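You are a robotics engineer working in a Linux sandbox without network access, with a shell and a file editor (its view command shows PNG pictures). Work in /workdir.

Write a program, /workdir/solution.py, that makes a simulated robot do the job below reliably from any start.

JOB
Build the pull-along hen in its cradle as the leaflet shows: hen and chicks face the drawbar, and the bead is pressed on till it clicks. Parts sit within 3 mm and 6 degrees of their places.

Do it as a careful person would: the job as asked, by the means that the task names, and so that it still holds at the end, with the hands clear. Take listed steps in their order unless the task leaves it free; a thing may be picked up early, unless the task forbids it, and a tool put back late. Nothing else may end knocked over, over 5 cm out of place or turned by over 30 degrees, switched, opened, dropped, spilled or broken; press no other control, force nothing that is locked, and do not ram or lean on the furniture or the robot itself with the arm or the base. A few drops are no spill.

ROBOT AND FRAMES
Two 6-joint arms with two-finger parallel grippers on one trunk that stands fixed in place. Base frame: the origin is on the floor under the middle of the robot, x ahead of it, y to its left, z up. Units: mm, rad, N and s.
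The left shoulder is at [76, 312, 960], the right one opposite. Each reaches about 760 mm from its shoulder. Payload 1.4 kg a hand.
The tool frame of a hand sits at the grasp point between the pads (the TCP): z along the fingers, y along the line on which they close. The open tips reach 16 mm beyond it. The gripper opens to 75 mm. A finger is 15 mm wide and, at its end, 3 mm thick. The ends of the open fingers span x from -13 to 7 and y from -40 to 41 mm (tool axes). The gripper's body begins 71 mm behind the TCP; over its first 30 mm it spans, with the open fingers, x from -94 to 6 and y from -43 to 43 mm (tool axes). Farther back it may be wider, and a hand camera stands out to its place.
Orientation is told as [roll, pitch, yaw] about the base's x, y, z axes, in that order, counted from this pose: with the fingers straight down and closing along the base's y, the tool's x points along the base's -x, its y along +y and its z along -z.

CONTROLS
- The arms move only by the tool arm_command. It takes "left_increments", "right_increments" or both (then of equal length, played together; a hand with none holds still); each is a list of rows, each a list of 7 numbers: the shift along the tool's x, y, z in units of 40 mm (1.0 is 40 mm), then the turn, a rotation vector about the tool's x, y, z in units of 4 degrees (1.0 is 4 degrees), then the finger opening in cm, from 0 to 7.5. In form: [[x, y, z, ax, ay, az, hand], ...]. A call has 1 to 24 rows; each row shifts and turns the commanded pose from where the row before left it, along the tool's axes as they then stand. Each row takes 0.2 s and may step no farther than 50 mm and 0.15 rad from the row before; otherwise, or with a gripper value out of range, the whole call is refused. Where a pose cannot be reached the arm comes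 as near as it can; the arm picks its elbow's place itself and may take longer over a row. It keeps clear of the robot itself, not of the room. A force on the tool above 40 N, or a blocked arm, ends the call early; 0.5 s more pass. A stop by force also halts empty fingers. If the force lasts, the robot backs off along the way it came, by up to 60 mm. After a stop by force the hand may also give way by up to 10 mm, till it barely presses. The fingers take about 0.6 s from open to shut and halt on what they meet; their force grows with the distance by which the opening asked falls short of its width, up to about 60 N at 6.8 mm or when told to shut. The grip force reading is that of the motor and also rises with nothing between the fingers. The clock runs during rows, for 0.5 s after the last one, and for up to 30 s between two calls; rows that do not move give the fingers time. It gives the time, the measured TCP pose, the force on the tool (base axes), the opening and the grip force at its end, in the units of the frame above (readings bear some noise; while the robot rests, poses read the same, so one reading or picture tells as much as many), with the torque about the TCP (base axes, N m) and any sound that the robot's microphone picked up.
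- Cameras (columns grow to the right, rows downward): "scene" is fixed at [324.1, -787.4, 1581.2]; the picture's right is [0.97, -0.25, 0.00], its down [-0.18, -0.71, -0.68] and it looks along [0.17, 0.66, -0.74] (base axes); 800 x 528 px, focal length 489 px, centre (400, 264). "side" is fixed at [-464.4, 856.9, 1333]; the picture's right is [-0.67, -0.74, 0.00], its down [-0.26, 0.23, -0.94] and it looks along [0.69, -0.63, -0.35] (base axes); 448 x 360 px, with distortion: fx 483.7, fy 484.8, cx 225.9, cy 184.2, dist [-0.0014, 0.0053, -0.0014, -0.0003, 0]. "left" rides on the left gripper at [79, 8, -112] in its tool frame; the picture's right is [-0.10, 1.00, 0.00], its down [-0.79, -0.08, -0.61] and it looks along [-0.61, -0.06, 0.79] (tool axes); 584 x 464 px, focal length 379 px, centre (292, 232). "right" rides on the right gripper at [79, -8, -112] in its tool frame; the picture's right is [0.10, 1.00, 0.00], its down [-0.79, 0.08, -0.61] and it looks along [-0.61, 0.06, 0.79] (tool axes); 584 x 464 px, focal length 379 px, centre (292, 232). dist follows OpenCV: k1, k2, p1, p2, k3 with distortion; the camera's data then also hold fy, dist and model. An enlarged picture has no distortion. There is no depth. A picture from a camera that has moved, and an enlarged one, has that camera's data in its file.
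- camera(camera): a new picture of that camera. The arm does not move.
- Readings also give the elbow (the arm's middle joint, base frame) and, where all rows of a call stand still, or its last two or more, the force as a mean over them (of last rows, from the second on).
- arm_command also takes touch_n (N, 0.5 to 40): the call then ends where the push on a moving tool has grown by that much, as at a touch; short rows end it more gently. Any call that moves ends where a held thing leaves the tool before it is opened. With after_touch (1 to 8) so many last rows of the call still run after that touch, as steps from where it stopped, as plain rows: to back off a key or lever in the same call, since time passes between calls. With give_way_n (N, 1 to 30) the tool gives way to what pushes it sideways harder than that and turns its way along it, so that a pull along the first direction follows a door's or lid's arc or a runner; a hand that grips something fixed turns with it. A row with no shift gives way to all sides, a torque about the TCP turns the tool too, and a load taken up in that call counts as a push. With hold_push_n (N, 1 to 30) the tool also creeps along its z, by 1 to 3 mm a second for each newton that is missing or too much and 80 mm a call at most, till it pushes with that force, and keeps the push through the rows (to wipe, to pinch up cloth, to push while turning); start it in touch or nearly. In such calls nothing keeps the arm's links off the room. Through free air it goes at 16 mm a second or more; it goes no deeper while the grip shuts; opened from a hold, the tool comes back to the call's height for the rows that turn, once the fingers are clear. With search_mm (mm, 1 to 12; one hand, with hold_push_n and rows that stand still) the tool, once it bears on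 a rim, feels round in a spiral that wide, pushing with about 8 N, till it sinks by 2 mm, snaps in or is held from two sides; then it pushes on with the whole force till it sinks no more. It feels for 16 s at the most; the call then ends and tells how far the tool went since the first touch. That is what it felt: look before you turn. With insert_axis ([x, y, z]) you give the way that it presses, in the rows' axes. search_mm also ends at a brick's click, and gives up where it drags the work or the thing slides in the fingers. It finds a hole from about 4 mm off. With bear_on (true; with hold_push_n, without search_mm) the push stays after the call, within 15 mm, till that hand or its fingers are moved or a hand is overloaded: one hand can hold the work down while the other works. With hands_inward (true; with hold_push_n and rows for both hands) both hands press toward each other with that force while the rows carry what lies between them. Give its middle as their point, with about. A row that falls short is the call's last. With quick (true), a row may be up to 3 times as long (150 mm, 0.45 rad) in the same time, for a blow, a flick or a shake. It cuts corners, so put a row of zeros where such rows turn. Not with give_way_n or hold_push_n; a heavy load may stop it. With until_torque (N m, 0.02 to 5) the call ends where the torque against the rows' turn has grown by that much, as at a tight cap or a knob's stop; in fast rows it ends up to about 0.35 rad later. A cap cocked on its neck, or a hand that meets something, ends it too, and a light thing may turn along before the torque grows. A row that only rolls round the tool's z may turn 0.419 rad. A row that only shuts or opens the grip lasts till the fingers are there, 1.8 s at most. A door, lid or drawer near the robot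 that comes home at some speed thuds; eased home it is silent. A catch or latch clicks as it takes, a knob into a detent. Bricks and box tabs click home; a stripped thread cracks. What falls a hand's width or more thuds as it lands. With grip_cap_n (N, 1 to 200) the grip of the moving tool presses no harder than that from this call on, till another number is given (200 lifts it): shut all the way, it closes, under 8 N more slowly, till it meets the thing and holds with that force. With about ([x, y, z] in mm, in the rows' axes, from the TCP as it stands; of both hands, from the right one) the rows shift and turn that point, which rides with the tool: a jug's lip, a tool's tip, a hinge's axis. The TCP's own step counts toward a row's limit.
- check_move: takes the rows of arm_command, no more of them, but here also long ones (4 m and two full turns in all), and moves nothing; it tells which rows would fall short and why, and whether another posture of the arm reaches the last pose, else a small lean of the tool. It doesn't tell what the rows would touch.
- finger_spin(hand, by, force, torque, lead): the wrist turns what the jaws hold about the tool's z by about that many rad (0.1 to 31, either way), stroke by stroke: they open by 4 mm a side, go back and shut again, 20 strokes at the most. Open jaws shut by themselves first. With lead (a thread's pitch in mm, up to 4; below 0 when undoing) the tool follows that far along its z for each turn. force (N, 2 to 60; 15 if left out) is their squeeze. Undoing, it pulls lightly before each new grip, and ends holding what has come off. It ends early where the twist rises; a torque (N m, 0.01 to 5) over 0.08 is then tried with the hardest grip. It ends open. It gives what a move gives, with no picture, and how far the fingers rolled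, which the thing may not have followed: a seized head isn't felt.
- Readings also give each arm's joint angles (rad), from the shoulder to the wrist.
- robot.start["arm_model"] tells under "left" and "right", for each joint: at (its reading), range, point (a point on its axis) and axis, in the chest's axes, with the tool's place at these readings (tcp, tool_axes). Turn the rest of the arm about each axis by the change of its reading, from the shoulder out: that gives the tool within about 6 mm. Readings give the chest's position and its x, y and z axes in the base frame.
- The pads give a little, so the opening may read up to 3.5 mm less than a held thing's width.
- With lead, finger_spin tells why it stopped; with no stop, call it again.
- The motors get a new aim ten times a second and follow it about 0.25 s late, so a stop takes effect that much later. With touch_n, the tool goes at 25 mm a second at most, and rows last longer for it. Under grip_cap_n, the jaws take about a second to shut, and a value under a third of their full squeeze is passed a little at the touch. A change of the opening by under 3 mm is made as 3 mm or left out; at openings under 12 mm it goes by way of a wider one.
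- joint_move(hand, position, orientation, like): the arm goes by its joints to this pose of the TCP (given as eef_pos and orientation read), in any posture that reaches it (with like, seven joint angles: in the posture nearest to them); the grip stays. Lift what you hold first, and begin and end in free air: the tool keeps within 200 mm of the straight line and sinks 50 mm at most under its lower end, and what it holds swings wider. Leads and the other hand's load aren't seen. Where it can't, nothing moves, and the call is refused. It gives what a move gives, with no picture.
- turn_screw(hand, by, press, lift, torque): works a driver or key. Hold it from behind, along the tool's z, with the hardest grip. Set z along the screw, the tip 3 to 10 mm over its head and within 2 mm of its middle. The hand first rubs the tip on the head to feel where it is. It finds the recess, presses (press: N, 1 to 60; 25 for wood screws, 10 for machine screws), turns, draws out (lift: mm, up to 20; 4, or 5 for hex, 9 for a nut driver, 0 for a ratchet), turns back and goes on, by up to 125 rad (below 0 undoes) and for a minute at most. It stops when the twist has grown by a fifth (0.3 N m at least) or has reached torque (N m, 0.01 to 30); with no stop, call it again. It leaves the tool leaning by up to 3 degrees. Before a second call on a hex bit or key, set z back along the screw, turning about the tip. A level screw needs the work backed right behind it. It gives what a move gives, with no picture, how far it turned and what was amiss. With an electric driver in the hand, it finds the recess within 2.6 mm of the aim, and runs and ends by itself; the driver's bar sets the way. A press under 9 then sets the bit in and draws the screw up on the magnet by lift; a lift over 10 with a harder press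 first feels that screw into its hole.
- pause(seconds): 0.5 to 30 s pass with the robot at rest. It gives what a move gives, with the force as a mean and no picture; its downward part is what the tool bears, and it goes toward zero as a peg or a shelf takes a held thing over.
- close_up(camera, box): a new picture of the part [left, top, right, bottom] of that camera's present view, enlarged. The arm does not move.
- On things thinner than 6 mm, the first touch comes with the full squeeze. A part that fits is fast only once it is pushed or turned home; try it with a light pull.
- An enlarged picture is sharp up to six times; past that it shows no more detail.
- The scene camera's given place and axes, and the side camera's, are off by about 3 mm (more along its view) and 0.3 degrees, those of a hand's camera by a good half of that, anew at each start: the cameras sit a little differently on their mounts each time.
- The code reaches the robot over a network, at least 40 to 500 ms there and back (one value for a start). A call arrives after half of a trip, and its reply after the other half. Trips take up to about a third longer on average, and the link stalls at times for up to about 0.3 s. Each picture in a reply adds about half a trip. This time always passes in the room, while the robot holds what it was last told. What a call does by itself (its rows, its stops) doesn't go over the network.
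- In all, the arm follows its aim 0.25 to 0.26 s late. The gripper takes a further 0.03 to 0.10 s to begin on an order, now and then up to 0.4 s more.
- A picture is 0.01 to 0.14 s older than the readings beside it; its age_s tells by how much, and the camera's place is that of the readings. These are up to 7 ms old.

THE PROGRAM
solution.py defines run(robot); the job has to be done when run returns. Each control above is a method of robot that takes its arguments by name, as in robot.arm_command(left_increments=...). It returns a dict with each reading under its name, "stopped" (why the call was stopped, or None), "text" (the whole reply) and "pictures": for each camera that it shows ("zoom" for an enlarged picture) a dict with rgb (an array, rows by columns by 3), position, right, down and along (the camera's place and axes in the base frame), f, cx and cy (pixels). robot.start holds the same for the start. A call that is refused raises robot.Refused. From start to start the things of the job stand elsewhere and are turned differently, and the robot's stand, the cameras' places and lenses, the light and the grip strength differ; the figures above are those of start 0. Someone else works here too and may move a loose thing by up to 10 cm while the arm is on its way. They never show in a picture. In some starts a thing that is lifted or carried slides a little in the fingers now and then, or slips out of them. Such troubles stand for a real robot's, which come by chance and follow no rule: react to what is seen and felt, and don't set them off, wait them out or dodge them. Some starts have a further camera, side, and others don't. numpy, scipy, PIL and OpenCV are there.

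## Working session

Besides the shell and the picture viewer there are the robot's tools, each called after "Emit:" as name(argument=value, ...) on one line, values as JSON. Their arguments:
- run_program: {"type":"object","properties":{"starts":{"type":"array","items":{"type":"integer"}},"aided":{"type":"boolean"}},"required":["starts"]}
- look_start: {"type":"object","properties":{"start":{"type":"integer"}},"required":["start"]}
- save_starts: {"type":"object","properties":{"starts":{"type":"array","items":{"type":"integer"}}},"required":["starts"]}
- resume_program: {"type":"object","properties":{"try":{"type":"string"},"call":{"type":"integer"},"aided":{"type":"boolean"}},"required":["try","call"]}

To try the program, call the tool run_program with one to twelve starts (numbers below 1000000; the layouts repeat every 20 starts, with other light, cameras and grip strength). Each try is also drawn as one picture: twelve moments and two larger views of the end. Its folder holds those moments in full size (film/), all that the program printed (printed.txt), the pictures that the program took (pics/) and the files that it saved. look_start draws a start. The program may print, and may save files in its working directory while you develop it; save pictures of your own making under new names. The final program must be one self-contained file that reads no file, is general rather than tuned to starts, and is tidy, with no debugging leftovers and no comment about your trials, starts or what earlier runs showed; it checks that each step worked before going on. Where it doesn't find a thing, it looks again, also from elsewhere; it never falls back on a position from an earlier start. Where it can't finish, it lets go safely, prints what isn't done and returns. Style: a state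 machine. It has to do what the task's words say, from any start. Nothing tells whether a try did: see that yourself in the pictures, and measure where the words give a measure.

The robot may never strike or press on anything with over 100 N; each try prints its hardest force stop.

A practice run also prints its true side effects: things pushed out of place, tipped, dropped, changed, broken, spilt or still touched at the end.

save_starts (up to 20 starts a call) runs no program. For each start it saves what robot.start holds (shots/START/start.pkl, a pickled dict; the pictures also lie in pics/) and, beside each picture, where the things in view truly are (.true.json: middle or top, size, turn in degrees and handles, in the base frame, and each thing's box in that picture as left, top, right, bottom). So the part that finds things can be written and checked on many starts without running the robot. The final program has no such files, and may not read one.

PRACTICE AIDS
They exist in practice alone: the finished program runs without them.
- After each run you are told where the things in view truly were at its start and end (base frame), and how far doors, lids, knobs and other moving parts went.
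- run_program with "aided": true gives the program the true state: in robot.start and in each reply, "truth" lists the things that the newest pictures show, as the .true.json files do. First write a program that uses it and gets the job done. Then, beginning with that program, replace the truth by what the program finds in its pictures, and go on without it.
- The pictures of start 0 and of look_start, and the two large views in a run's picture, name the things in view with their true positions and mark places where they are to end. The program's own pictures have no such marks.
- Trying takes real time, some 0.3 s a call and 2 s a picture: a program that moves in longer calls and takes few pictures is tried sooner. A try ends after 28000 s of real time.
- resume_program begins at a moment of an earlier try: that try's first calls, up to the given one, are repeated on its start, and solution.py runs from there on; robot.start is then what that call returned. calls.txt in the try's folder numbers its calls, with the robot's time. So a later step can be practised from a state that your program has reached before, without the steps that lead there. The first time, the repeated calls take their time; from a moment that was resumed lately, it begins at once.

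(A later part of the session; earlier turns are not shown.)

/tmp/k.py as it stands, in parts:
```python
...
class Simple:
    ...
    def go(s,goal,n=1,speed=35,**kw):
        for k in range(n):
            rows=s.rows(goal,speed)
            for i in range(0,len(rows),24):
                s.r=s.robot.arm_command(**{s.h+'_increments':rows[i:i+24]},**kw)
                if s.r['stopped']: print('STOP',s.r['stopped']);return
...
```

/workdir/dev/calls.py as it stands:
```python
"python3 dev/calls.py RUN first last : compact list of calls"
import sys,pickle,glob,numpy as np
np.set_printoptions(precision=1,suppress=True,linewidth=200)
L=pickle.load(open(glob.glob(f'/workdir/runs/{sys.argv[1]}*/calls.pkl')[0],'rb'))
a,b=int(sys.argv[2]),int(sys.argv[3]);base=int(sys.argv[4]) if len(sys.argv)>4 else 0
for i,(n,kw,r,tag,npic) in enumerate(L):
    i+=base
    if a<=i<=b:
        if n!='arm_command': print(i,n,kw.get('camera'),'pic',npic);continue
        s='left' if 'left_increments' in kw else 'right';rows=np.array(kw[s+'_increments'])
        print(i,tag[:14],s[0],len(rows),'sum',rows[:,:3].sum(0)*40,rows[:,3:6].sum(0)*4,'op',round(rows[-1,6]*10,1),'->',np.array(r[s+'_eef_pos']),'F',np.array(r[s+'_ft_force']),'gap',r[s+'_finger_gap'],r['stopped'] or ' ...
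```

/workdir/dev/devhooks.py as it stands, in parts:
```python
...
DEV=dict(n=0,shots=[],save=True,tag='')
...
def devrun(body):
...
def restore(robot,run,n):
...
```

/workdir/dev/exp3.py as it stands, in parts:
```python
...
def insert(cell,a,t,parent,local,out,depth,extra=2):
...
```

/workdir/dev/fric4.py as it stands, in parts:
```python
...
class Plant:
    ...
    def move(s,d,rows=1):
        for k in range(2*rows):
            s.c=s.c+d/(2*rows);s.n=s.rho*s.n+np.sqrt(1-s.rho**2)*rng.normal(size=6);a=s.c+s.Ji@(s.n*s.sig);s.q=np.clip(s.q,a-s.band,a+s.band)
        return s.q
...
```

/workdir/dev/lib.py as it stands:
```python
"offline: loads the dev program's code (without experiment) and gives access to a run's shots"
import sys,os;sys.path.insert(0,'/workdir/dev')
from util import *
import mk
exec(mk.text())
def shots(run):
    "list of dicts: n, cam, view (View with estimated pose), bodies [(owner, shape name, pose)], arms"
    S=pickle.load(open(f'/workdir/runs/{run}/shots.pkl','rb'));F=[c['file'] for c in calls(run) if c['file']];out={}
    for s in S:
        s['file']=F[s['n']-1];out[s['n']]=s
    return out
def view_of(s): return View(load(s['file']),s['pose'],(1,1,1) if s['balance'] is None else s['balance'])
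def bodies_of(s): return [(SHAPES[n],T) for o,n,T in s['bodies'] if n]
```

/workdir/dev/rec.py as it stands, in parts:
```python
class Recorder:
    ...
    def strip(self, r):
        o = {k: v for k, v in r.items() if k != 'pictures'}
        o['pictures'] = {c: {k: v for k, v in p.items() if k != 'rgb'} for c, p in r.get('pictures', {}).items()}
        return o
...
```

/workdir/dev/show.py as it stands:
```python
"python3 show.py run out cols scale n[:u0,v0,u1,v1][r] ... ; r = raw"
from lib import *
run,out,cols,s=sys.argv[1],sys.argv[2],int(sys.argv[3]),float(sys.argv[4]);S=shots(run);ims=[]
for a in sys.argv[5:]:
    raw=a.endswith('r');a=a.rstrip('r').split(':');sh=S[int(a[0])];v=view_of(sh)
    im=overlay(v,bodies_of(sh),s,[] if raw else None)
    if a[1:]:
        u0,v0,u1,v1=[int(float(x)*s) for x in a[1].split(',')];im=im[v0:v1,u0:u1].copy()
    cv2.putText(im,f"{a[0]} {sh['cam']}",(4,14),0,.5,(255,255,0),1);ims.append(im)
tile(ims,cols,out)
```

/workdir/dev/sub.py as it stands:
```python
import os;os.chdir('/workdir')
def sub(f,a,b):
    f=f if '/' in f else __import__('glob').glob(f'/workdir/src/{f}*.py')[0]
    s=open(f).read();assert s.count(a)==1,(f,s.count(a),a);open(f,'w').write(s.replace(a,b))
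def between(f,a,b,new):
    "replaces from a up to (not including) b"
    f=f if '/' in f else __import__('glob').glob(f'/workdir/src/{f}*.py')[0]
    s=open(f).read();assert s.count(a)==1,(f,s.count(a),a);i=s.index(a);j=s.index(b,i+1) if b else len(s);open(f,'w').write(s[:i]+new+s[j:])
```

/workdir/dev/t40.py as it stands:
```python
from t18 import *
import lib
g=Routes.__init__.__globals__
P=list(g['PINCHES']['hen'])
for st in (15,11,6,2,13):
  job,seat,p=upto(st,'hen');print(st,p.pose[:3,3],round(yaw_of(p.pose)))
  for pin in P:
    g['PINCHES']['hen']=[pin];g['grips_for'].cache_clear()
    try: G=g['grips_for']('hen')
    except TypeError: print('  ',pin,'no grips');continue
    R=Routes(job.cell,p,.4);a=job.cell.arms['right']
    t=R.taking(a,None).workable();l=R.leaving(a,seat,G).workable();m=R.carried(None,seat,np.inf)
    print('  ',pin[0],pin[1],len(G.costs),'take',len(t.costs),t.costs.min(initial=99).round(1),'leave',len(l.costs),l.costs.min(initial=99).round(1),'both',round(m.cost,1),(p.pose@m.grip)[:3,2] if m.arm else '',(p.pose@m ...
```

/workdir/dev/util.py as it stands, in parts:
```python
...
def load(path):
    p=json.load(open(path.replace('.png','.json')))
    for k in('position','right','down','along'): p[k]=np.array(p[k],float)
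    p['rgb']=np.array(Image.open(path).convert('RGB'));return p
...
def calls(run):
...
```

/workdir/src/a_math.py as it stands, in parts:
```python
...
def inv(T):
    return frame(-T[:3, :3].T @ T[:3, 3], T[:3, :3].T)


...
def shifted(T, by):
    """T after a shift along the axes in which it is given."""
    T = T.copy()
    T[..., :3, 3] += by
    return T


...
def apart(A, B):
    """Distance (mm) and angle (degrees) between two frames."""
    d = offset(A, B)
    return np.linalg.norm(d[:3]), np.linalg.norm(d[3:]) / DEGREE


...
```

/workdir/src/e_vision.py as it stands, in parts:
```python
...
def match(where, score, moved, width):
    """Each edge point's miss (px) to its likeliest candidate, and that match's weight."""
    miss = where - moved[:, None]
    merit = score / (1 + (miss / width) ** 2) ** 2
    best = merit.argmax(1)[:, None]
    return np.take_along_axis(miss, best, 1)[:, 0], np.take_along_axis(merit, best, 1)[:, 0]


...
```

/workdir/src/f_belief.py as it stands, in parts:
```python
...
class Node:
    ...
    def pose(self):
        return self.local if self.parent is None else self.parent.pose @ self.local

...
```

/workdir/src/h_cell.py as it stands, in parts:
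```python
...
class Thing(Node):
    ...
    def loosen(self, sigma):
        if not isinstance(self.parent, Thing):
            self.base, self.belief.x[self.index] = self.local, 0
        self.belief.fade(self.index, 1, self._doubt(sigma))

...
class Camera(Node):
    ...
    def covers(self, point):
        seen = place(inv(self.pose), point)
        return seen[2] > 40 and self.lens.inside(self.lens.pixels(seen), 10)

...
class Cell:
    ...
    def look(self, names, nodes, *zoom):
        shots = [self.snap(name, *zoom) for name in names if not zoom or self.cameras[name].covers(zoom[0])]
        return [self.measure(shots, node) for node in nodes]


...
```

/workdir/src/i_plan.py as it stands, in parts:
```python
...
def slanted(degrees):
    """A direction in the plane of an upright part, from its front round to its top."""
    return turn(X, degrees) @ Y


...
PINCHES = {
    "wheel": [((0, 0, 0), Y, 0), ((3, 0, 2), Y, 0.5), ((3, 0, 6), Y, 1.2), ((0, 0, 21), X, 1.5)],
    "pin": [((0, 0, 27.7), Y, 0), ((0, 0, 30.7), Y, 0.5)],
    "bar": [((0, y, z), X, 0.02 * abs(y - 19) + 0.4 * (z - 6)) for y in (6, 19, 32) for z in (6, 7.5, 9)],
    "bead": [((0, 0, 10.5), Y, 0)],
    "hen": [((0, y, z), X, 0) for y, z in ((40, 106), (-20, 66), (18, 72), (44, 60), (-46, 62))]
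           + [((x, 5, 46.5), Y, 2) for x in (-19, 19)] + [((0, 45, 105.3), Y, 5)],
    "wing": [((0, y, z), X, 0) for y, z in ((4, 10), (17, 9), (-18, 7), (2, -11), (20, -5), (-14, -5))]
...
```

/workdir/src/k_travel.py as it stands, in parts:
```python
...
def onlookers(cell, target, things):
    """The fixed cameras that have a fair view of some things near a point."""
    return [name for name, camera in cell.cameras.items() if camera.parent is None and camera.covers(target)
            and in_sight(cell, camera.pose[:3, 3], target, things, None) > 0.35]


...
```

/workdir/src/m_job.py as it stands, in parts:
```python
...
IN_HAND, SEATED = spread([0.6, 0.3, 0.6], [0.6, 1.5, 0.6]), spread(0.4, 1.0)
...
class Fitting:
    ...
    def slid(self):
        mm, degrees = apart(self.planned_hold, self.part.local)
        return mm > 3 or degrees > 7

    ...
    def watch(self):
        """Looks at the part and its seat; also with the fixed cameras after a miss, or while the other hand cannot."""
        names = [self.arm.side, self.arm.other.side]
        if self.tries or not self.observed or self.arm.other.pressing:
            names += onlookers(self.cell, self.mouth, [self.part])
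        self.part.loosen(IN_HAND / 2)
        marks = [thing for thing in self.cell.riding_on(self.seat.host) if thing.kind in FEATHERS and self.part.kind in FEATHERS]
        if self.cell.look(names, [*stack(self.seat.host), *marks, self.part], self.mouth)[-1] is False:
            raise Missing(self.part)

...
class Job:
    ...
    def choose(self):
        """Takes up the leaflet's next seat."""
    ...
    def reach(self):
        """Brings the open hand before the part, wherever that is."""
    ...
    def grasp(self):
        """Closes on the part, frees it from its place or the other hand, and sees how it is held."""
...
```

```bash
cd /workdir && dev/v 049_start15 0 9999 | cut -c1-170 | tail -22
```

```text
 watch [12.5 -20.6 23.9 -1.2 0.7 0.8] hold [-0.5 -0.1 -0.2 -0.1 0.5 0] ch [0 1. 0]
= line_up 654 p9
 watch [-0.2 -0.8 20.2 -0.1 0.1 0] hold [-0.1 -0.2 -0.3 -0.2 0.5 -0.2] ch [0 0.9 0]
= enter 658 p11
 advance F 0 -> [0.2 0.2 13.9 0.2 -0.2 -0.1] read [-3.1 -3. 1.5]
 watch [0.7 0 15.2 0.3 -0.3 0] hold [-0.2 -0.2 -0.2 -0.2 0.5 -0.2] ch [-0.1 0.9 0]
= line_up 665 p13
 watch [0.1 -0.4 20.9 0 0.1 0.2] hold [-0.4 -0.2 -0.2 -0.1 0.7 0] ch [0 0.6 0]
= enter 670 p17
 advance F 0 -> [-0.1 0.7 11.6 0 0 -0.3] read [-0.2 0.3 0.9]
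 watch [-0.3 0.4 11.8 0 0 -0.1] hold [-0.4 -0.2 -0.2 -0.1 0.7 0] ch [0 0.7 0]
= push 676 p21
 advance F 1.5 -> [-0.6 0.6 5.2 -0.2 0.1 0.1] read [-3.4 -2.6 -0.2]
 advance F 1.5 -> [-0.1 0.8 -0.2 0 0 0] read [0.6 2.7 3.5]
 watch [0.4 0.5 -0.1 0 0 -0.1] hold [-0.2 -0.1 -0.1 -0.1 0.3 0] ch [-0.3 0.7 0]
= release 682 p25
= check 684 p25
 judge hen left right GOOD [0.2 0.4 0 0.1 0 -0.1]
= choose 686 p27
 -> right wing right cost 38.8 grip w 9.8 dir [0 -0.4 -0.9]
Not done: right wing, left wing, blue feather, orange feather, teal feather, comb, first chick, second chick, third chick
```

```bash
cd /workdir && cat > dev/_x.py <<'E'
DEV['stop']=1
def body(robot):
    job=restore(robot,'043_start15',606);job.setbacks.clear()
    PINCHES['hen']=[p for p in PINCHES['hen'] if p[0][2]!=46.5]
    job.choose();job.reach();a=job.move.arm
    try: job.grasp()
    except Setback as e: print(e)
    for k,(d,p) in enumerate([([-3,0,25],8),([-10,-40,100],40),([-100,100,0],45)]):
        try: a.go(shifted(a.pose,d),pace=p)
        except Setback as e: print(e);break
        r=robot.camera(camera='right')
        print(k,a.pose[:3,3],a.gap,[(t['centre'],t['tilt']) for t in r['truth'] if 'hen' in t['name']])
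run=devrun(body)
E
dev/b _x
```

```text
(no output)
```

Emit:
resume_program(try="043_start15", call=606, aided=true)

```text
start 15: the program ran to its end; ended at 998 s after 19 calls; force stops 0; side effects: toy hen is still touched; picture: runs/050_start15/film.png
truly, at the start (base frame, mm): red wheel middle [574.0, 273.0, 773.0], turned -102.0 degrees; walnut linchpin middle [505.0, 313.0, 763.0], turned -102.0 degrees; red wheel middle [554.0, 181.0, 773.0], turned -102.0 degrees; walnut linchpin middle [495.0, 266.0, 763.0], turned -102.0 degrees; red wheel middle [642.0, 259.0, 773.0], turned -102.0 degrees; walnut linchpin middle [485.0, 219.0, 763.0], turned -102.0 degrees; red wheel middle [623.0, 167.0, 773.0], turned -102.0 degrees; walnut linchpin middle [475.0, 172.0, 763.0], turned -102.0 degrees; walnut drawbar middle [405.0, 300.0, 745.0], turned -88.0 degrees; wooden hen middle [717.0, -459.0, 816.0], turned -95.0 degrees; walnut wing middle [568.0, -442.0, 764.0], turned -95.0 degrees; walnut wing middle [561.0, -518.0, 764.0], turned -95.0 degrees; red comb middle [574.0, -376.0, 768.0], turned -95.0 degrees; teal tail feather middle [649.0, -377.0, 786.0], turned -95.0 degrees; orange tail feather middle [642.0, -450.0, 784.0], turned -95.0 degrees; blue tail feather middle [635.0, -524.0, 776.0], turned -95.0 degrees
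truly, at the end (base frame, mm): red wheel middle [510.0, 9.0, 785.0], turned -91.0 degrees; walnut linchpin middle [613.0, 8.0, 790.0], turned -102.0 degrees; red wheel middle [508.0, -207.0, 785.0], turned -91.0 degrees; walnut linchpin middle [490.0, 8.0, 790.0], turned -102.0 degrees; red wheel middle [592.0, 8.0, 785.0], turned -91.0 degrees; walnut linchpin middle [487.0, -207.0, 790.0], turned -156.0 degrees; red wheel middle [590.0, -208.0, 785.0], turned -91.0 degrees; walnut linchpin middle [611.0, -208.0, 791.0], turned -157.0 degrees; walnut drawbar middle [552.0, 74.0, 802.0], turned -91.0 degrees; wooden hen middle [590.0, -389.0, 938.0], turned -95.0 degrees; walnut wing middle [568.0, -442.0, 764.0], turned -95.0 degrees; walnut wing middle [561.0, -518.0, 764.0], turned -95.0 degrees; red comb middle [574.0, -376.0, 768.0], turned -95.0 degrees; teal tail feather middle [649.0, -377.0, 786.0], turned -95.0 degrees; orange tail feather middle [642.0, -450.0, 784.0], turned -95.0 degrees; blue tail feather middle [635.0, -524.0, 776.0], turned -95.0 degrees
```

```bash
cd /workdir && dev/v 050_start15 0 9999 | cut -c1-170 | tail -22
```

```text
= choose 606 p0
 -> hen right cost 7.1 grip w 53.4 dir [0.8 0 -0.5]
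= reach 606 p0
= grasp 610 p1
the hen is not where it was
0 [705.7 -424.6 914.8] 50.6 [([712.0, -459.0, 848.0], 7)]
1 [685.5 -461.7 1007.4] 50.6 [([689.0, -495.0, 940.0], 8)]
2 [584.3 -359.1 1005.4] 50.6 [([590.0, -389.0, 938.0], 8)]
```

```bash
cd /workdir && grep -n -A3 "^def slanted" src/*.py; grep -n -A8 "^def finger_at" src/*.py; cd dev && sed -i "s/^P=list.*/P=[((x,46.9,106.7),slanted(-22),0) for x in (0,4,8)]+[((x,47,107.5),slanted(-10),0) for x in (0,4)]/; s/(15,11,6,2,13)/(15,6,10,19,13)/" t40.py && python3 t40.py
```

```text
src/i_plan.py:99:def slanted(degrees):
src/i_plan.py-100-    """A direction in the plane of an upright part, from its front round to its top."""
src/i_plan.py-101-    return turn(X, degrees) @ Y
src/i_plan.py-102-
src/i_plan.py:10:def finger_at(z):
src/i_plan.py-11-    """The finger's span along the tool's x, and its inner and outer face, at some z."""
src/i_plan.py-12-    return [np.interp(-z, -FINGER[:, 0], column) for column in FINGER[:, 1:].T]
src/i_plan.py-13-
src/i_plan.py-14-
src/i_plan.py-15-def fill_hand():
src/i_plan.py-16-    """Balls that fill a shut hand: middle, radius, and the way each goes as the hand opens."""
src/i_plan.py-17-    balls, z = [], TIP - 1.3
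src/i_plan.py-18-    while z > -62:
15 [ 717.04 -465.26  761.9 ] -5
   (0, 46.9, 106.7) [ 0.    0.93 -0.37] 296 take 27 0.6 leave 35 0.8 both 1.4 [ 0.79 -0.29 -0.54] [-0.61 -0.25 -0.75] 37.2 41.6
   (4, 46.9, 106.7) [ 0.    0.93 -0.37] 263 take 26 0.6 leave 36 0.8 both 1.4 [ 0.82 -0.28 -0.5 ] [-0.57 -0.26 -0.78] 43.4 51.5
   (8, 46.9, 106.7) [ 0.    0.93 -0.37] 217 take 25 0.6 leave 36 0.8 both 1.4 [ 0.82 -0.28 -0.5 ] [-0.57 -0.26 -0.78] 39.4 49.2
   (0, 47, 107.5) [ 0.    0.98 -0.17] 298 take 27 0.5 leave 40 0.6 both 1.2 [ 0.83 -0.17 -0.54] [-0.56 -0.09 -0.83] 43.8 73.6
   (4, 47, 107.5) [ 0.    0.98 -0.17] 301 take 26 0.5 leave 40 0.6 both 1.2 [ 0.83 -0.17 -0.54] [-0.56 -0.09 -0.83] 39.9 70.9
6 [ 713.21 -480.46  761.9 ] 1
   (0, 46.9, 106.7) [ 0.    0.93 -0.37] 296 take 29 0.5 leave 35 0.8 both 1.3 [ 0.81 -0.2  -0.54] [-0.58 -0.32 -0.75] 49.3 41.6
   (4, 46.9, 106.7) [ 0.    0.93 -0.37] 263 take 28 0.5 leave 36 0.8 both 1.3 [ 0.81 -0.2  -0.54] [-0.58 -0.32 -0.75] 45.4 39.2
   (8, 46.9, 106.7) [ 0.    0.93 -0.37] 217 take 28 0.5 leave 36 0.8 both 1.3 [ 0.84 -0.19 -0.5 ] [-0.54 -0.33 -0.78] 50.9 49.2
   (0, 47, 107.5) [ 0.    0.98 -0.17] 298 take 27 0.5 leave 40 0.6 both 1.2 [ 0.81 -0.09 -0.58] [-0.58 -0.15 -0.8 ] 40.3 62.5
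   (4, 47, 107.5) [ 0.    0.98 -0.17] 301 take 27 0.5 leave 40 0.6 both 1.2 [ 0.81 -0.09 -0.58] [-0.58 -0.15 -0.8 ] 36.5 59.8
10 [ 618.98 -505.14  761.9 ] -28
   (0, 46.9, 106.7) [ 0.    0.93 -0.37] 296 take 33 0.5 leave 35 0.8 both 1.4 [ 0.61 -0.58 -0.54] [-0.66  0.01 -0.75] 78.2 41.6
   (4, 46.9, 106.7) [ 0.    0.93 -0.37] 263 take 32 0.5 leave 36 0.8 both 1.4 [ 0.61 -0.58 -0.54] [-0.66  0.01 -0.75] 74.6 39.2
   (8, 46.9, 106.7) [ 0.    0.93 -0.37] 217 take 30 0.5 leave 36 0.8 both 1.4 [ 0.61 -0.58 -0.54] [-0.66  0.01 -0.75] 71.0 36.8
   (0, 47, 107.5) [ 0.    0.98 -0.17] 298 take 35 0.4 leave 40 0.6 both 1.1 [ 0.6  -0.46 -0.66] [-0.65  0.2  -0.73] 62.9 39.9
   (4, 47, 107.5) [ 0.    0.98 -0.17] 301 take 33 0.4 leave 40 0.6 both 1.1 [ 0.6  -0.46 -0.66] [-0.65  0.2  -0.73] 59.2 37.3
19 [ 678.46 -396.62  761.9 ] 26
   (0, 46.9, 106.7) [ 0.    0.93 -0.37] 296 take 43 0.4 leave 35 0.8 both 1.3 [ 0.82  0.15 -0.54] [-0.4  -0.53 -0.75] 114.0 41.6
   (4, 46.9, 106.7) [ 0.    0.93 -0.37] 263 take 42 0.4 leave 36 0.8 both 1.3 [ 0.82  0.15 -0.54] [-0.4  -0.53 -0.75] 110.7 39.2
   (8, 46.9, 106.7) [ 0.    0.93 -0.37] 217 take 40 0.4 leave 36 0.8 both 1.4 [ 0.82  0.15 -0.54] [-0.4  -0.53 -0.75] 107.3 36.8
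   (0, 47, 107.5) [ 0.    0.98 -0.17] 298 take 39 0.4 leave 40 0.6 both 1.1 [ 0.72  0.22 -0.66] [-0.55 -0.41 -0.73] 74.4 39.9
   (4, 47, 107.5) [ 0.    0.98 -0.17] 301 take 37 0.4 leave 40 0.6 both 1.1 [ 0.72  0.22 -0.66] [-0.55 -0.41 -0.73] 71.2 37.3
13 [ 637.35 -431.8   761.9 ] 12
   (0, 46.9, 106.7) [ 0.    0.93 -0.37] 296 take 45 0.3 leave 35 0.8 both 1.3 [ 0.84 -0.04 -0.54] [-0.51 -0.42 -0.75] 142.3 41.6
   (4, 46.9, 106.7) [ 0.    0.93 -0.37] 263 take 44 0.3 leave 36 0.8 both 1.3 [ 0.84 -0.04 -0.54] [-0.51 -0.42 -0.75] 138.6 39.2
   (8, 46.9, 106.7) [ 0.    0.93 -0.37] 217 take 43 0.3 leave 36 0.8 both 1.3 [ 0.84 -0.04 -0.54] [-0.51 -0.42 -0.75] 134.8 36.8
   (0, 47, 107.5) [ 0.    0.98 -0.17] 298 take 43 0.3 leave 40 0.6 both 1.0 [ 0.75  0.04 -0.66] [-0.63 -0.27 -0.73] 106.8 39.9
   (4, 47, 107.5) [ 0.    0.98 -0.17] 301 take 41 0.3 leave 40 0.6 both 1.1 [ 0.75  0.04 -0.66] [-0.63 -0.27 -0.73] 103.2 37.3
```

```bash
cd /workdir && dev/res 043_start15 606 "DEV['until']='right wing';PINCHES['hen']=[((4,46.9,106.7),slanted(-22),0)]"
```

```text
(no output)
```

Emit:
resume_program(try="043_start15", call=606, aided=true)

```text
start 15: the program ran to its end; ended at 1051 s after 51 calls; force stops 0; side effects: none; picture: runs/051_start15/film.png
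truly, at the start (base frame, mm): red wheel middle [574.0, 273.0, 773.0], turned -102.0 degrees; walnut linchpin middle [505.0, 313.0, 763.0], turned -102.0 degrees; red wheel middle [554.0, 181.0, 773.0], turned -102.0 degrees; walnut linchpin middle [495.0, 266.0, 763.0], turned -102.0 degrees; red wheel middle [642.0, 259.0, 773.0], turned -102.0 degrees; walnut linchpin middle [485.0, 219.0, 763.0], turned -102.0 degrees; red wheel middle [623.0, 167.0, 773.0], turned -102.0 degrees; walnut linchpin middle [475.0, 172.0, 763.0], turned -102.0 degrees; walnut drawbar middle [405.0, 300.0, 745.0], turned -88.0 degrees; wooden hen middle [717.0, -459.0, 816.0], turned -95.0 degrees; walnut wing middle [568.0, -442.0, 764.0], turned -95.0 degrees; walnut wing middle [561.0, -518.0, 764.0], turned -95.0 degrees; red comb middle [574.0, -376.0, 768.0], turned -95.0 degrees; teal tail feather middle [649.0, -377.0, 786.0], turned -95.0 degrees; orange tail feather middle [642.0, -450.0, 784.0], turned -95.0 degrees; blue tail feather middle [635.0, -524.0, 776.0], turned -95.0 degrees
truly, at the end (base frame, mm): red wheel middle [510.0, 9.0, 785.0], turned -90.0 degrees; walnut linchpin middle [612.0, 8.0, 790.0], turned -102.0 degrees; red wheel middle [508.0, -207.0, 785.0], turned -90.0 degrees; walnut linchpin middle [489.0, 8.0, 790.0], turned -101.0 degrees; red wheel middle [592.0, 8.0, 785.0], turned -90.0 degrees; walnut linchpin middle [487.0, -207.0, 790.0], turned -156.0 degrees; red wheel middle [590.0, -208.0, 785.0], turned -90.0 degrees; walnut linchpin middle [611.0, -208.0, 791.0], turned -157.0 degrees; walnut drawbar middle [551.0, 74.0, 802.0], turned -91.0 degrees; wooden hen middle [550.0, -27.0, 850.0], turned -90.0 degrees; walnut wing middle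 [568.0, -442.0, 764.0], turned -95.0 degrees; walnut wing middle [561.0, -518.0, 764.0], turned -95.0 degrees; red comb middle [574.0, -376.0, 768.0], turned -95.0 degrees; teal tail feather middle [649.0, -377.0, 786.0], turned -95.0 degrees; orange tail feather middle [642.0, -450.0, 784.0], turned -95.0 degrees; blue tail feather middle [635.0, -524.0, 776.0], turned -95.0 degrees
```

```bash
cd /workdir && dev/v 051_start15 0 9999 | cut -c1-170 | tail -32; python3 dev/calls.py 051_start15 8 20 | grep -o "gap [0-9.]*" | tr '\n' ' '; cd dev;  python3 show.py 051_start15 /tmp/a.png 3 0.8 3 6 7
```

```text
 watch [17.2 -23.6 17.6 0.3 0.1 1.1] hold [4.8 0.4 0.2 0 -1.5 1.5] ch [0 0.8 0]
= route 624 p4
 -> hen right cost 0.9 put hen [0 0 0 0 0 0]
= approach 624 p4
 watch [15.9 -15.6 21.4 0.7 -0.3 0.6] hold [0 0 0.5 0 0 0] ch [0 0.9 0]
= line_up 628 p5
 watch [-0.5 -0.4 19.4 0 0.2 0.1] hold [0.1 0 0.2 0 0 0] ch [0 1.0 0]
= enter 630 p6
 advance F 0 -> [3.2 -2.4 15.8 -0.7 -0.8 -0.3] read [-1.5 0.4 1.5]
 watch [-1.1 -1.5 16.1 -0.2 1.0 0.4] hold [-3.2 0.8 0.4 0.4 1.6 0.3] ch [0 1.0 0]
= line_up 638 p7
 watch [-0.7 0.7 21.2 1. 1. 0.6] hold [-3.7 1.8 -0.4 1.4 2.5 1.1] ch [0 0.7 0]
= route 642 p10
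 -> hen right cost 0.9 put hen [0 0 0 0 0 0]
= approach 642 p10
 watch [-1.0 0.6 21.3 0.9 0.9 0.5] hold [-0.3 0 0 0 0 -0.2] ch [0 0.7 0]
= line_up 645 p11
 watch [1.2 -0.4 21.0 0.3 0 0] hold [-0.1 0 0.1 0 -0.1 -0.1] ch [0 0.7 0]
= enter 646 p12
 advance F 0 -> [0.3 -0.5 9.9 -0.1 0 -0.1] read [2.5 2.8 0]
 watch [0 -0.1 10. -0.1 0 0] hold [-0.3 0 0.2 0 -0.1 -0.1] ch [0 0.4 0]
= push 650 p13
 advance F 1.5 -> [-1.2 1.4 1.7 0.4 0.3 0] read [-2.4 -1.2 -1.1]
 advance F 1.5 -> [0.4 -0.6 -0.2 0 -0.1 0.3] read [-1.7 -0.2 3.4]
 watch [-0.1 0 0 0 0 0.3] hold [-0.7 0.2 0.4 0 0 -0.2] ch [0 0.4 0]
= release 653 p14
= check 655 p14
 judge hen left right GOOD [0 0.2 0 0 -0.1 0.1]
= choose 657 p16
 -> right wing right cost 38.6 grip w 9.8 dir [0 -0.1 -0.9]
Not done: right wing, left wing, blue feather, orange feather, teal feather, comb, first chick, second chick, third chick

gap 59.0 gap 59.0 gap 48.2 gap 48.2 gap 48.2 gap 30.2 gap 48.2 gap 74.5 gap 74.5 gap 48.2 gap 74.5 
```

View /tmp/a.png

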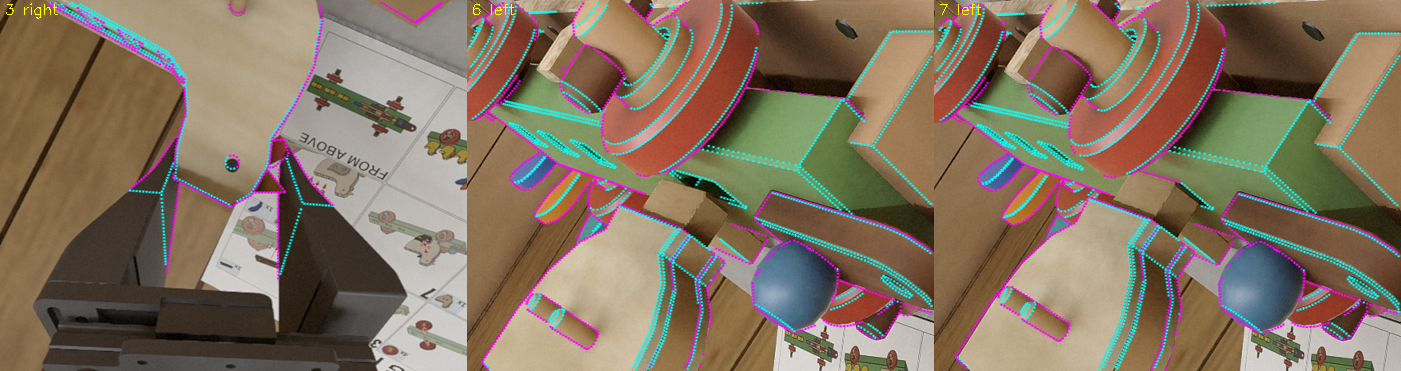

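```bash
cd /workdir && python3 - <<'E'
import sys; sys.path.insert(0,'dev')
from sub import *
sub('i_plan','''           + [((x, 5, 46.5), Y, 2) for x in (-19, 19)] + [((0, 45, 105.3), Y, 5)],''',
'''           + [((x, 46.9, 106.7), slanted(-22), 1) for x in (-4, 4)] + [((x, 5, 46.5), Y, 6) for x in (-19, 19)],''')
sub('m_','''        mm, degrees = apart(self.planned_hold, self.part.local)''','''        mm, degrees = apart(inv(self.planned_hold), inv(self.part.local))''')
sub('m_','''        """Looks at the part and its seat; also with the fixed cameras after a miss, or while the other hand cannot."""
        names = [self.arm.side, self.arm.other.side]
        if self.tries or not self.observed or self.arm.other.pressing:
            names += onlookers(self.cell, self.mouth, [self.part])
        self.part.loosen(IN_HAND / 2)
''','''        """Looks at the part and its seat; also with the fixed cameras after a miss, or while a hand's cannot."""
        names, blind = [self.arm.side, self.arm.other.side], not self.cell.cameras[self.arm.side].covers(self.mouth)
        if self.tries or blind or not self.observed or self.arm.other.pressing:
            names += onlookers(self.cell, self.mouth, [self.part])
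        self.part.loosen(IN_HAND / 2)
        if blind:
            self.cell.look(names[:1], [self.part])
''')
E
dev/v 043_start18 560 700 | cut -c1-150 | sed -n '/right wing/,$p' | head -75
```

```text
 -> right wing right cost 18.9 grip w 9.8 dir [0 0 -1.]
= reach 570 p173
= grasp 574 p174
 in hand [0.4 0.2 0.4 -2.5 -1.3 -0.1] gap 9.5 width 9.8
= route 583 p176
 -> right wing left cost 17.8 grip w 38.1 dir [0 -0.9 -0.2] MEET
= reach 583 p176
= grasp 589 p178
 in hand [0.1 0.1 -0.9 -0.1 1.0 -2.3] gap 37.1 width 38.1
= route 604 p182
 -> right wing left cost 9.7 put right wing [8. 0 0 0 0 0]
= approach 604 p182
 watch [25.0 -3.8 21.7 -0.7 -2.3 0.7] hold [0.5 -0.7 0 -0.2 0.3 0.1] ch [-2.0 -0.4 0.4]
= line_up 611 p184
 watch [17.2 -1.6 0.5 0.3 0 -0.1] hold [0.6 -1.0 -0.1 0 0.3 0.1] ch [-1.8 0 0.3]
 bear right 26.0 miss [-2.6 0.3 -1.2] z 795.7 dir [0.1 0 -0.9]
 watch [17.1 -1.6 0.7 0.3 0 -0.2] hold [0.6 -1.0 -0.1 0 0.3 0.1] ch [-1.5 -0.1 0.2]
= enter 619 p187
 advance F 2.0 -> [5.7 2.3 3.1 -0.7 1.1 -0.8] read [6.8 -1. -2.7]
 watch [8.7 0.2 0 0 4.2 -1.3] hold [0.6 -1.0 -0.1 0 0.3 0.1] ch [-1.1 1.3 -2.6]
= push 622 p188
 watch [8.7 0.2 0 0 4.2 -1.3] hold [0.6 -1.0 -0.1 0 0.3 0.1] ch [-1.1 1.3 -2.7]
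= release 623 p189
= check 625 p189
= squeeze 625 p189
= check 639 p190
 judge right wing left right GONE [0 0 0 0 0 0]
 judge right wing None [0 0 0 0 0 0]
 judge right wing right AMISS [4.8 0 0 0 0.2 0]
 judge right wing left GONE [4.9 0 0 0 0.2 0]
CHECK: the right wing does not sit well
= recover 649 p194
= choose 649 p194
= squeeze 649 p194
= check 661 p195
 judge right wing left right AMISS [2.7 0 0.1 0.2 -0.8 -0.5]
 judge right wing side GONE [2.7 0 0.2 0.1 -0.8 -0.5]
 judge right wing right GONE [2.7 0 0.2 0.1 -0.8 -0.5]
 judge right wing left GONE [2.7 0 0.2 0.1 -0.8 -0.5]
CHECK: the right wing does not sit well
= recover 670 p200
= choose 670 p200
= squeeze 670 p200
= check 679 p201
 judge right wing left right GOOD [0.3 0 0 0 0 0]
= choose 681 p203
 -> left wing right cost 13.2 grip w 9.8 dir [0 -0.5 -0.8]
= reach 681 p203
= grasp 687 p204
 in hand [-0.3 0.1 0.1 -0.3 0.9 0] gap 9.2 width 9.8
= route 696 p206
 -> left wing left cost 11.7 grip w 38.1 dir [1. 0 0] MEET
= reach 696 p206
```

```bash
cd /workdir && dev/v 043_start18 611 681 '#[0-9]+ \w+ (wing|hen)' | cut -c1-130 | head -60; python3 - <<'E'
import pickle
C=pickle.load(open('/workdir/runs/043_start18/calls.pkl','rb'));last=None
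for i in range(604,682):
    R=C[i][2];T=R.get('truth') or []
    w=[(t['centre'],t['tilt'],t['yaw']) for t in T if 'wing' in t['name'] and t['centre'][1]>-300];h=[(t['centre'],t['tilt']) for t in T if 'hen' in t['name']]
    if C[i][0]!='arm_command' and (w,h)!=last: print(i,C[i][3],C[i][4],w,h);last=(w,h)
    if 'heard' in R['text']: print(i,[l for l in R['text'].split('\n') if 'heard' in l])
E
cd dev;  python3 show.py 043_start18 /tmp/a.png 3 0.85 187 188 190 191 193 202
```

```text
= line_up 611 p184
 #185 left hen exp 308 cnt 271 sup 0.88 sure 0.88 det 0.89 d [0 0.5 0 0 -0.1 0] sd [0 0.1 0] 
 #186 right hen exp 256 cnt 250 sup 0.98 sure 0.98 det 0.88 d [0 0 -0.1 0 0 0] sd [0 0.1 0.1] 
 #186 right wing exp 30 cnt 25 sup 1.00 sure 1.00 det 0.92 d [0.1 -0.5 -0.1 0.1 0 0] sd [0.2 0.2 0.4] 
 watch [17.2 -1.6 0.5 0.3 0 -0.1] hold [0.6 -1.0 -0.1 0 0.3 0.1] ch [-1.8 0 0.3]
 bear right 26.0 miss [-2.6 0.3 -1.2] z 795.7 dir [0.1 0 -0.9]
 #187 left hen exp 313 cnt 282 sup 0.90 sure 0.90 det 0.90 d [-0.1 0.1 0 0 0 0] sd [0 0.1 0] 
 watch [17.1 -1.6 0.7 0.3 0 -0.2] hold [0.6 -1.0 -0.1 0 0.3 0.1] ch [-1.5 -0.1 0.2]
= enter 619 p187
 advance F 2.0 -> [5.7 2.3 3.1 -0.7 1.1 -0.8] read [6.8 -1. -2.7]
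 #188 left hen exp 305 cnt 270 sup 0.88 sure 0.88 det 0.90 d [-0.1 -0.3 0.3 -1.0 -0.2 0.1] sd [0 0.1 0] 
 watch [8.7 0.2 0 0 4.2 -1.3] hold [0.6 -1.0 -0.1 0 0.3 0.1] ch [-1.1 1.3 -2.6]
= push 622 p188
 #189 left hen exp 296 cnt 259 sup 0.88 sure 0.88 det 0.88 d [0 -0.1 0 0 0 0] sd [0 0.1 0] 
 watch [8.7 0.2 0 0 4.2 -1.3] hold [0.6 -1.0 -0.1 0 0.3 0.1] ch [-1.1 1.3 -2.7]
= release 623 p189
= check 625 p189
= squeeze 625 p189
 #190 right hen exp 287 cnt 263 sup 1.00 sure 1.00 det 0.92 d [0.5 0.5 -1.5 0.7 2.1 0.1] sd [0.1 0.3 0.1] 
= check 639 p190
 #191 left hen exp 292 cnt 255 sup 0.88 sure 0.88 det 0.85 d [0 -0.2 0.2 -0.1 0 0] sd [0 0.1 0] 
 #192 right hen exp 287 cnt 246 sup 1.00 sure 1.00 det 0.96 d [0.1 0.1 -1.0 0 0 0.1] sd [0 0.2 0.1] 
 #192 right wing exp 39 cnt 15 sup 0.50 sure 0.50 det 0.48 d [-7.7 0 0 0 -0.1 -0.6] sd [0.3 0.6 0.5] 
 #192 right wing exp 39 cnt 18 sup 0.41 sure 0.41 det 0.24 d [7.3 -3.0 -5.1 3.6 -11.3 2.2] sd [0.2 1.8 0.9] 
 #192 right wing exp 39 cnt 18 sup 0.41 sure 0.41 det 0.24 d [7.3 -3.0 -5.1 3.6 -11.3 2.2] sd [0.2 1.8 0.9] 
 judge right wing left right GONE [0 0 0 0 0 0]
 judge right wing None [0 0 0 0 0 0]
 #193 right hen exp 271 cnt 213 sup 0.99 sure 0.99 det 0.92 d [0 -0.1 0.3 -0.1 0 0] sd [0 0.1 0.1] 
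 #193 right wing exp 52 cnt 34 sup 0.65 sure 0.65 det 0.33 d [4.9 0 0 0 0.1 0] sd [0.3 0.4 0.6] 
 #193 right wing exp 52 cnt 33 sup 0.63 sure 0.63 det 0.30 d [10.7 1.7 2.4 -1.0 4.4 -2.2] sd [0.7 1.0 2.4] 
 judge right wing right AMISS [4.8 0 0 0 0.2 0]
 #194 left hen exp 443 cnt 367 sup 0.99 sure 0.99 det 0.96 d [0 0.5 -0.3 0 -0.1 0] sd [0 0.3 0.1] 
 #194 left wing exp 70 cnt 30 sup 0.41 sure 0.36 det 0.34 d [-0.4 0.1 -0.3 0.5 0.6 0.3] sd [0.1 0.5 0.2] 
 #194 left wing exp 70 cnt 41 sup 0.77 sure 0.59 det 0.45 d [-1.7 1.3 -4.8 2.2 -2.7 0.5] sd [0.2 2.4 0.9] 
 judge right wing left GONE [4.9 0 0 0 0.2 0]
CHECK: the right wing does not sit well
= recover 649 p194
= choose 649 p194
= squeeze 649 p194
 #195 right hen exp 277 cnt 227 sup 0.99 sure 0.99 det 0.80 d [-0.1 0.8 -0.4 -0.1 0 0.1] sd [0.1 0.2 0.2] 
= check 661 p195
 #196 left hen exp 419 cnt 359 sup 0.97 sure 0.97 det 0.95 d [-0.1 0.3 0 0 0 0.3] sd [0 0.3 0.1] 
 #197 right hen exp 307 cnt 255 sup 1.00 sure 1.00 det 0.96 d [0 0 0.5 0 -0.1 0] sd [0.1 0.1 0.1] 
 #196 left wing exp 45 cnt 34 sup 0.63 sure 0.57 det 0.41 d [2.7 0 0.2 0.1 -0.8 -0.5] sd [0.1 0.6 0.3] 
 #197 right wing exp 55 cnt 18 sup 0.32 sure 0.32 det 0.25 d [0.3 0 0 0 0.1 0.1] sd [0.1 0.3 0.4] 
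 #196 left wing exp 45 cnt 34 sup 0.53 sure 0.51 det 0.46 d [3.1 -1.0 1.1 -4.9 -5.8 -0.1] sd [0.1 2.3 1.2] 
 #197 right wing exp 50 cnt 34 sup 0.58 sure 0.58 det 0.31 d [5.4 10.6 1.3 -12.0 2.1 -4.6] sd [0.3 0.8 1.8] 
 #197 right wing exp 50 cnt 34 sup 0.58 sure 0.58 det 0.31 d [5.4 10.6 1.3 -12.0 2.1 -4.6] sd [0.3 0.8 1.8] 
 #196 left wing exp 74 cnt 34 sup 0.46 sure 0.46 det 0.34 d [-0.1 0 0 0 -0.2 0.1] sd [0.1 0.4 0.3] 
 judge right wing left right AMISS [2.7 0 0.1 0.2 -0.8 -0.5]
 #198 side hen exp 170 cnt 148 sup 0.97 sure 0.97 det 0.99 d [0 0.1 -0.5 0 0.1 0] sd [0.1 1.1 0.4] 
 #198 side wing exp 21 cnt 8 sup 0.40 sure 0.40 det 0.33 d [0.1 0 0 0.1 0 0] sd [0.2 1.1 0.5] 
 #198 side wing exp 21 cnt 13 sup 0.48 sure 0.48 det 0.34 d [9.6 -1.0 -2.0 -0.2 -5.8 3.3] sd [0.4 3.5 1.6] 
 judge right wing side GONE [2.7 0 0.2 0.1 -0.8 -0.5]
 #199 right hen exp 308 cnt 261 sup 1.00 sure 1.00 det 0.90 d [0 -0.2 0.1 0 0 0] sd [0.1 0.2 0.2] 
 #199 right wing exp 49 cnt 15 sup 0.30 sure 0.30 det 0.31 d [-0.1 0 0 0 0 -0.1] sd [0.1 0.3 0.4] 
 #199 right wing exp 49 cnt 36 sup 0.51 sure 0.51 det 0.32 d [2.9 -3.0 -0.9 4.1 4.6 1.4] sd [0.5 1.4 2.4] 
 judge right wing right GONE [2.7 0 0.2 0.1 -0.8 -0.5]
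 #200 left hen exp 423 cnt 356 sup 0.96 sure 0.96 det 0.95 d [0 0.5 -0.1 0 0 0] sd [0 0.2 0.1] 
 #200 left wing exp 43 cnt 17 sup 0.38 sure 0.36 det 0.26 d [0.1 0 0 0 0 0] sd [0.2 0.5 0.3] 
604 grasp right wing 182 [([394.0, -141.0, 820.0], 28, -43.0)] [([550.0, -27.0, 850.0], 0)]
609 approach right wing 183 [([591.0, -35.0, 865.0], 3, -89.0)] [([550.0, -27.0, 850.0], 0)]
612 line_up right wing 185 [([583.0, -33.0, 844.0], 0, -90.0)] [([550.0, -27.0, 850.0], 0)]
619 line_up right wing 187 [([582.0, -32.0, 844.0], 0, -90.0)] [([549.0, -27.0, 850.0], 0)]
622 enter right wing 188 [([570.0, -29.0, 846.0], 2, -91.0)] [([546.0, -26.0, 851.0], 3)]
630 squeeze right wing 190 [([703.0, -32.0, 745.0], 90, 52.0)] [([549.0, -27.0, 850.0], 0)]
640 check right wing 191 [([703.0, -32.0, 745.0], 90, 52.0)] [([551.0, -27.0, 850.0], 0)]
```

View /tmp/a.png

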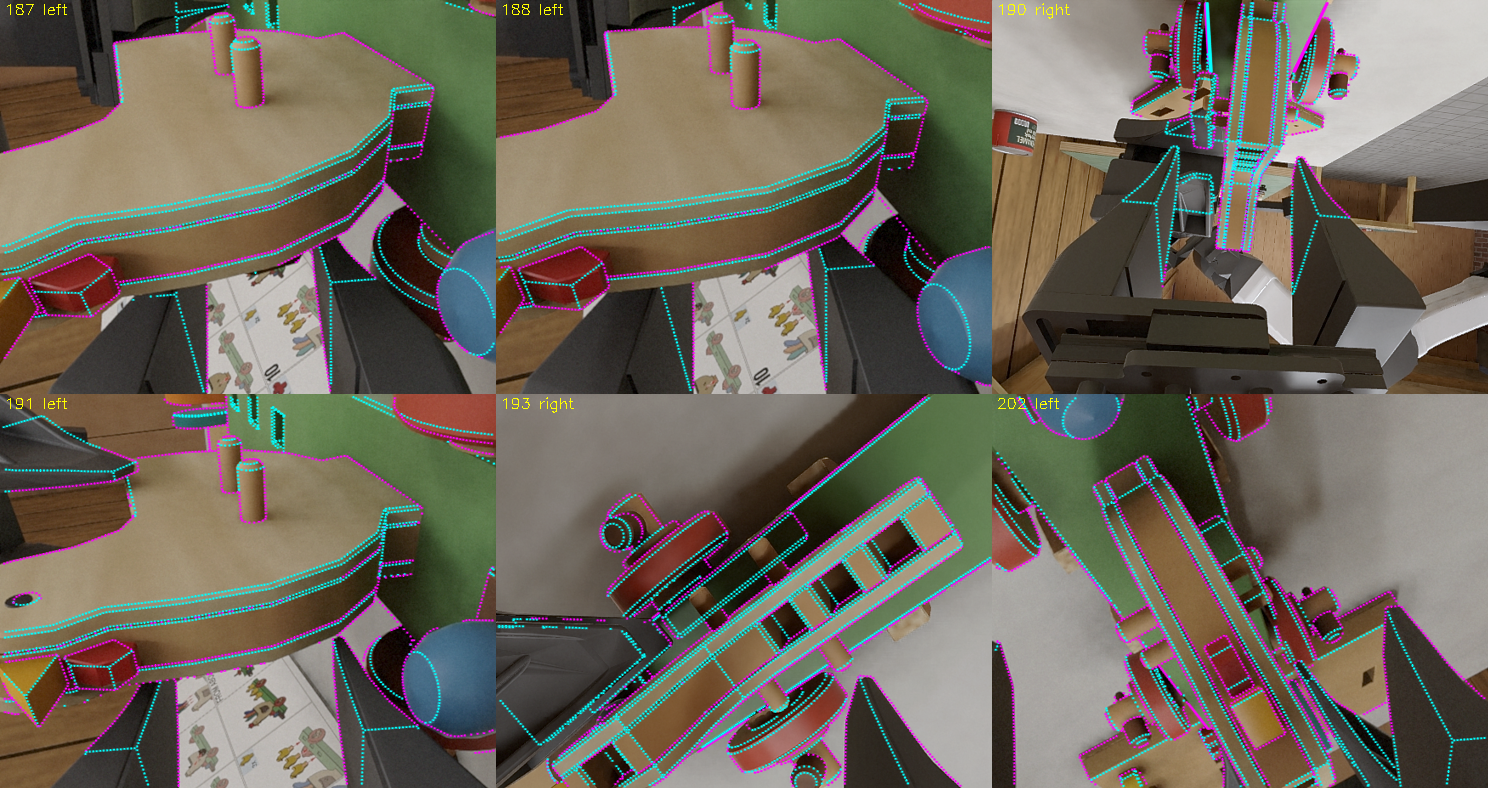

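```bash
cd /workdir && cat > dev/lean.py <<'E'
import glob,re,sys,numpy as np,collections
S=collections.defaultdict(list);G=collections.defaultdict(list)
for r in sorted(sum([glob.glob(f'runs/{a}*') for a in sys.argv[1:]],[])):
    w=None;fits=[]
    for l in open(r+'/log.txt'):
        m=re.match(r'\s+watch \[([^]]*)\].*ch \[([^]]*)\]',l)
        if m: w=np.array(m[1].split(),float),np.array(m[2].split(),float)
        m=re.match(r'== release \[(.*)\] call (\d+)',l)
        if m:
            S[m[1].split()[-1]].append(w[1][2])
            if 'wing' in m[1]: print(r[5:],m[1],w[0].round(1),w[1])
        m=re.match(r'\s+#(\d+) (\w+) (\w+) exp (\d+) cnt (\d+) sup ([\d.]+) sure ([\d.]+) det ([\d.]+)',l)
        if m: fits.append(m)
        if l.startswith('=='): fits=[]
        if 'judge' in l:
            if 'GOOD' in l:
                f=[x for x in fits if x[3]==fits[-1][3] and int(x[4])>=15];b=max(f,key=lambda x:float(x[7]));G[b[3]].append(float(b[7]))
                if float(b[7])<.75: print('   weak',r[5:],b[0].strip())
            fits=[]
for k,v in S.items(): print(k,len(v),np.percentile(np.abs(v),[50,80,95,100]).round(1))
for k,v in G.items(): print(k,len(v),np.percentile(v,[0,3,10,50]).round(2))
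E
python3 dev/lean.py 042 043
```

```text
042_start10 right wing [ 5.3 -0.1  0.4 -0.6  2.6 -1.6] [-0.74  0.22 -0.  ]
042_start10 left wing [-0.3 -0.6  0.2 -0.2 -1.6  0.1] [-0.36  0.3   0.01]
042_start12 right wing [ 6.6 -0.1  0.4 -0.7  2.1 -0.6] [-0.44  0.3   0.01]
042_start12 left wing [-0.2 -0.2  0.1  0.4 -1.1  0.4] [ 0.58  0.18 -0.  ]
042_start24 right wing [ 9.1  0.1  0.8 -0.1 -0.6 -0.1] [-2.33  0.6  -2.32]
042_start24 left wing [-0.4 -0.6 -0.1 -0.3 -1.6  0.2] [-0.4   0.32 -0.15]
042_start26 right wing [ 8.   0.1  0.5 -0.6  2.4 -1.2] [-0.89 -0.61  0.01]
042_start26 left wing [-0.6 -0.6  0.4  0.1 -2.7  0.1] [-0.04 -0.63  0.01]
042_start29 right wing [ 6.8 -0.7  0.8 -1.6  0.9 -2.2] [-0.61  0.54  0.01]
042_start29 left wing [-0.1 -0.8  0.2 -0.1 -0.7  0.1] [-0.03  0.63  0.  ]
042_start39 right wing [ 1.2 -0.2 -0.4 -0.6 -1.5 -1. ] [-1.12 -0.04  0.01]
042_start39 left wing [-0.  -0.4 -0.5  0.4  0.1 -0.2] [-0.28  1.02  0.  ]
043_start13 right wing [ 2.6  0.2  0.4 -0.2 -1.8 -1.8] [0.16 0.32 0.01]
043_start13 left wing [-0.3 -0.9  0.2 -0.1 -2.3 -0.5] [-0.32  0.48  0.01]
043_start14 right wing [ 1.7 -0.2  0.5 -0.6  0.1 -0.8] [-2.92 -0.33 -0.  ]
043_start14 left wing [-0.4  0.2  0.1 -0.6 -1.8 -0.1] [-0.37  0.62  0.  ]
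043_start17 right wing [ 6.1 -0.3  0.5 -0.3  1.1 -0.5] [-0.1  -0.08  0.  ]
043_start17 left wing [-0.1 -0.3 -0.1 -0.1 -1.5 -0.1] [-0.    0.46  0.01]
043_start18 right wing [ 8.8  0.3 -0.1  0.   4.2 -1.4] [-1.12  1.31 -2.71]
   weak 043_start18 #202 left wing exp 41 cnt 25 sup 0.61 sure 0.61 det 0.48
043_start18 left wing [-0.5 -0.3  0.6  0.  -1.9  0.2] [ 0.6   0.61 -0.11]
wheel 60 [0. 0. 0. 0.]
linchpin 46 [0. 0. 0. 0.]
drawbar 11 [0. 0. 0. 0.]
bead 11 [0. 0. 0. 0.]
hen 10 [0. 0. 0. 0.]
wing 20 [0.  0.  2.3 2.7]
feather 29 [0.  0.  0.  0.1]
comb 9 [0.  0.  0.1 0.1]
chick 27 [0. 0. 0. 0.]
wheel 104 [0.88 0.94 0.95 1.  ]
pin 90 [0.77 0.92 0.97 1.  ]
bar 22 [0.97 0.98 0.99 1.  ]
bead 22 [0.92 0.93 0.94 0.96]
hen 21 [0.9  0.91 0.92 0.96]
wing 37 [0.61 0.82 0.92 0.99]
blue 21 [0.97 0.97 0.97 1.  ]
orange 21 [0.96 0.98 0.99 0.99]
teal 20 [0.93 0.94 0.95 0.99]
comb 20 [0.89 0.9  0.94 1.  ]
chick 60 [0.82 0.87 0.9  0.97]
```

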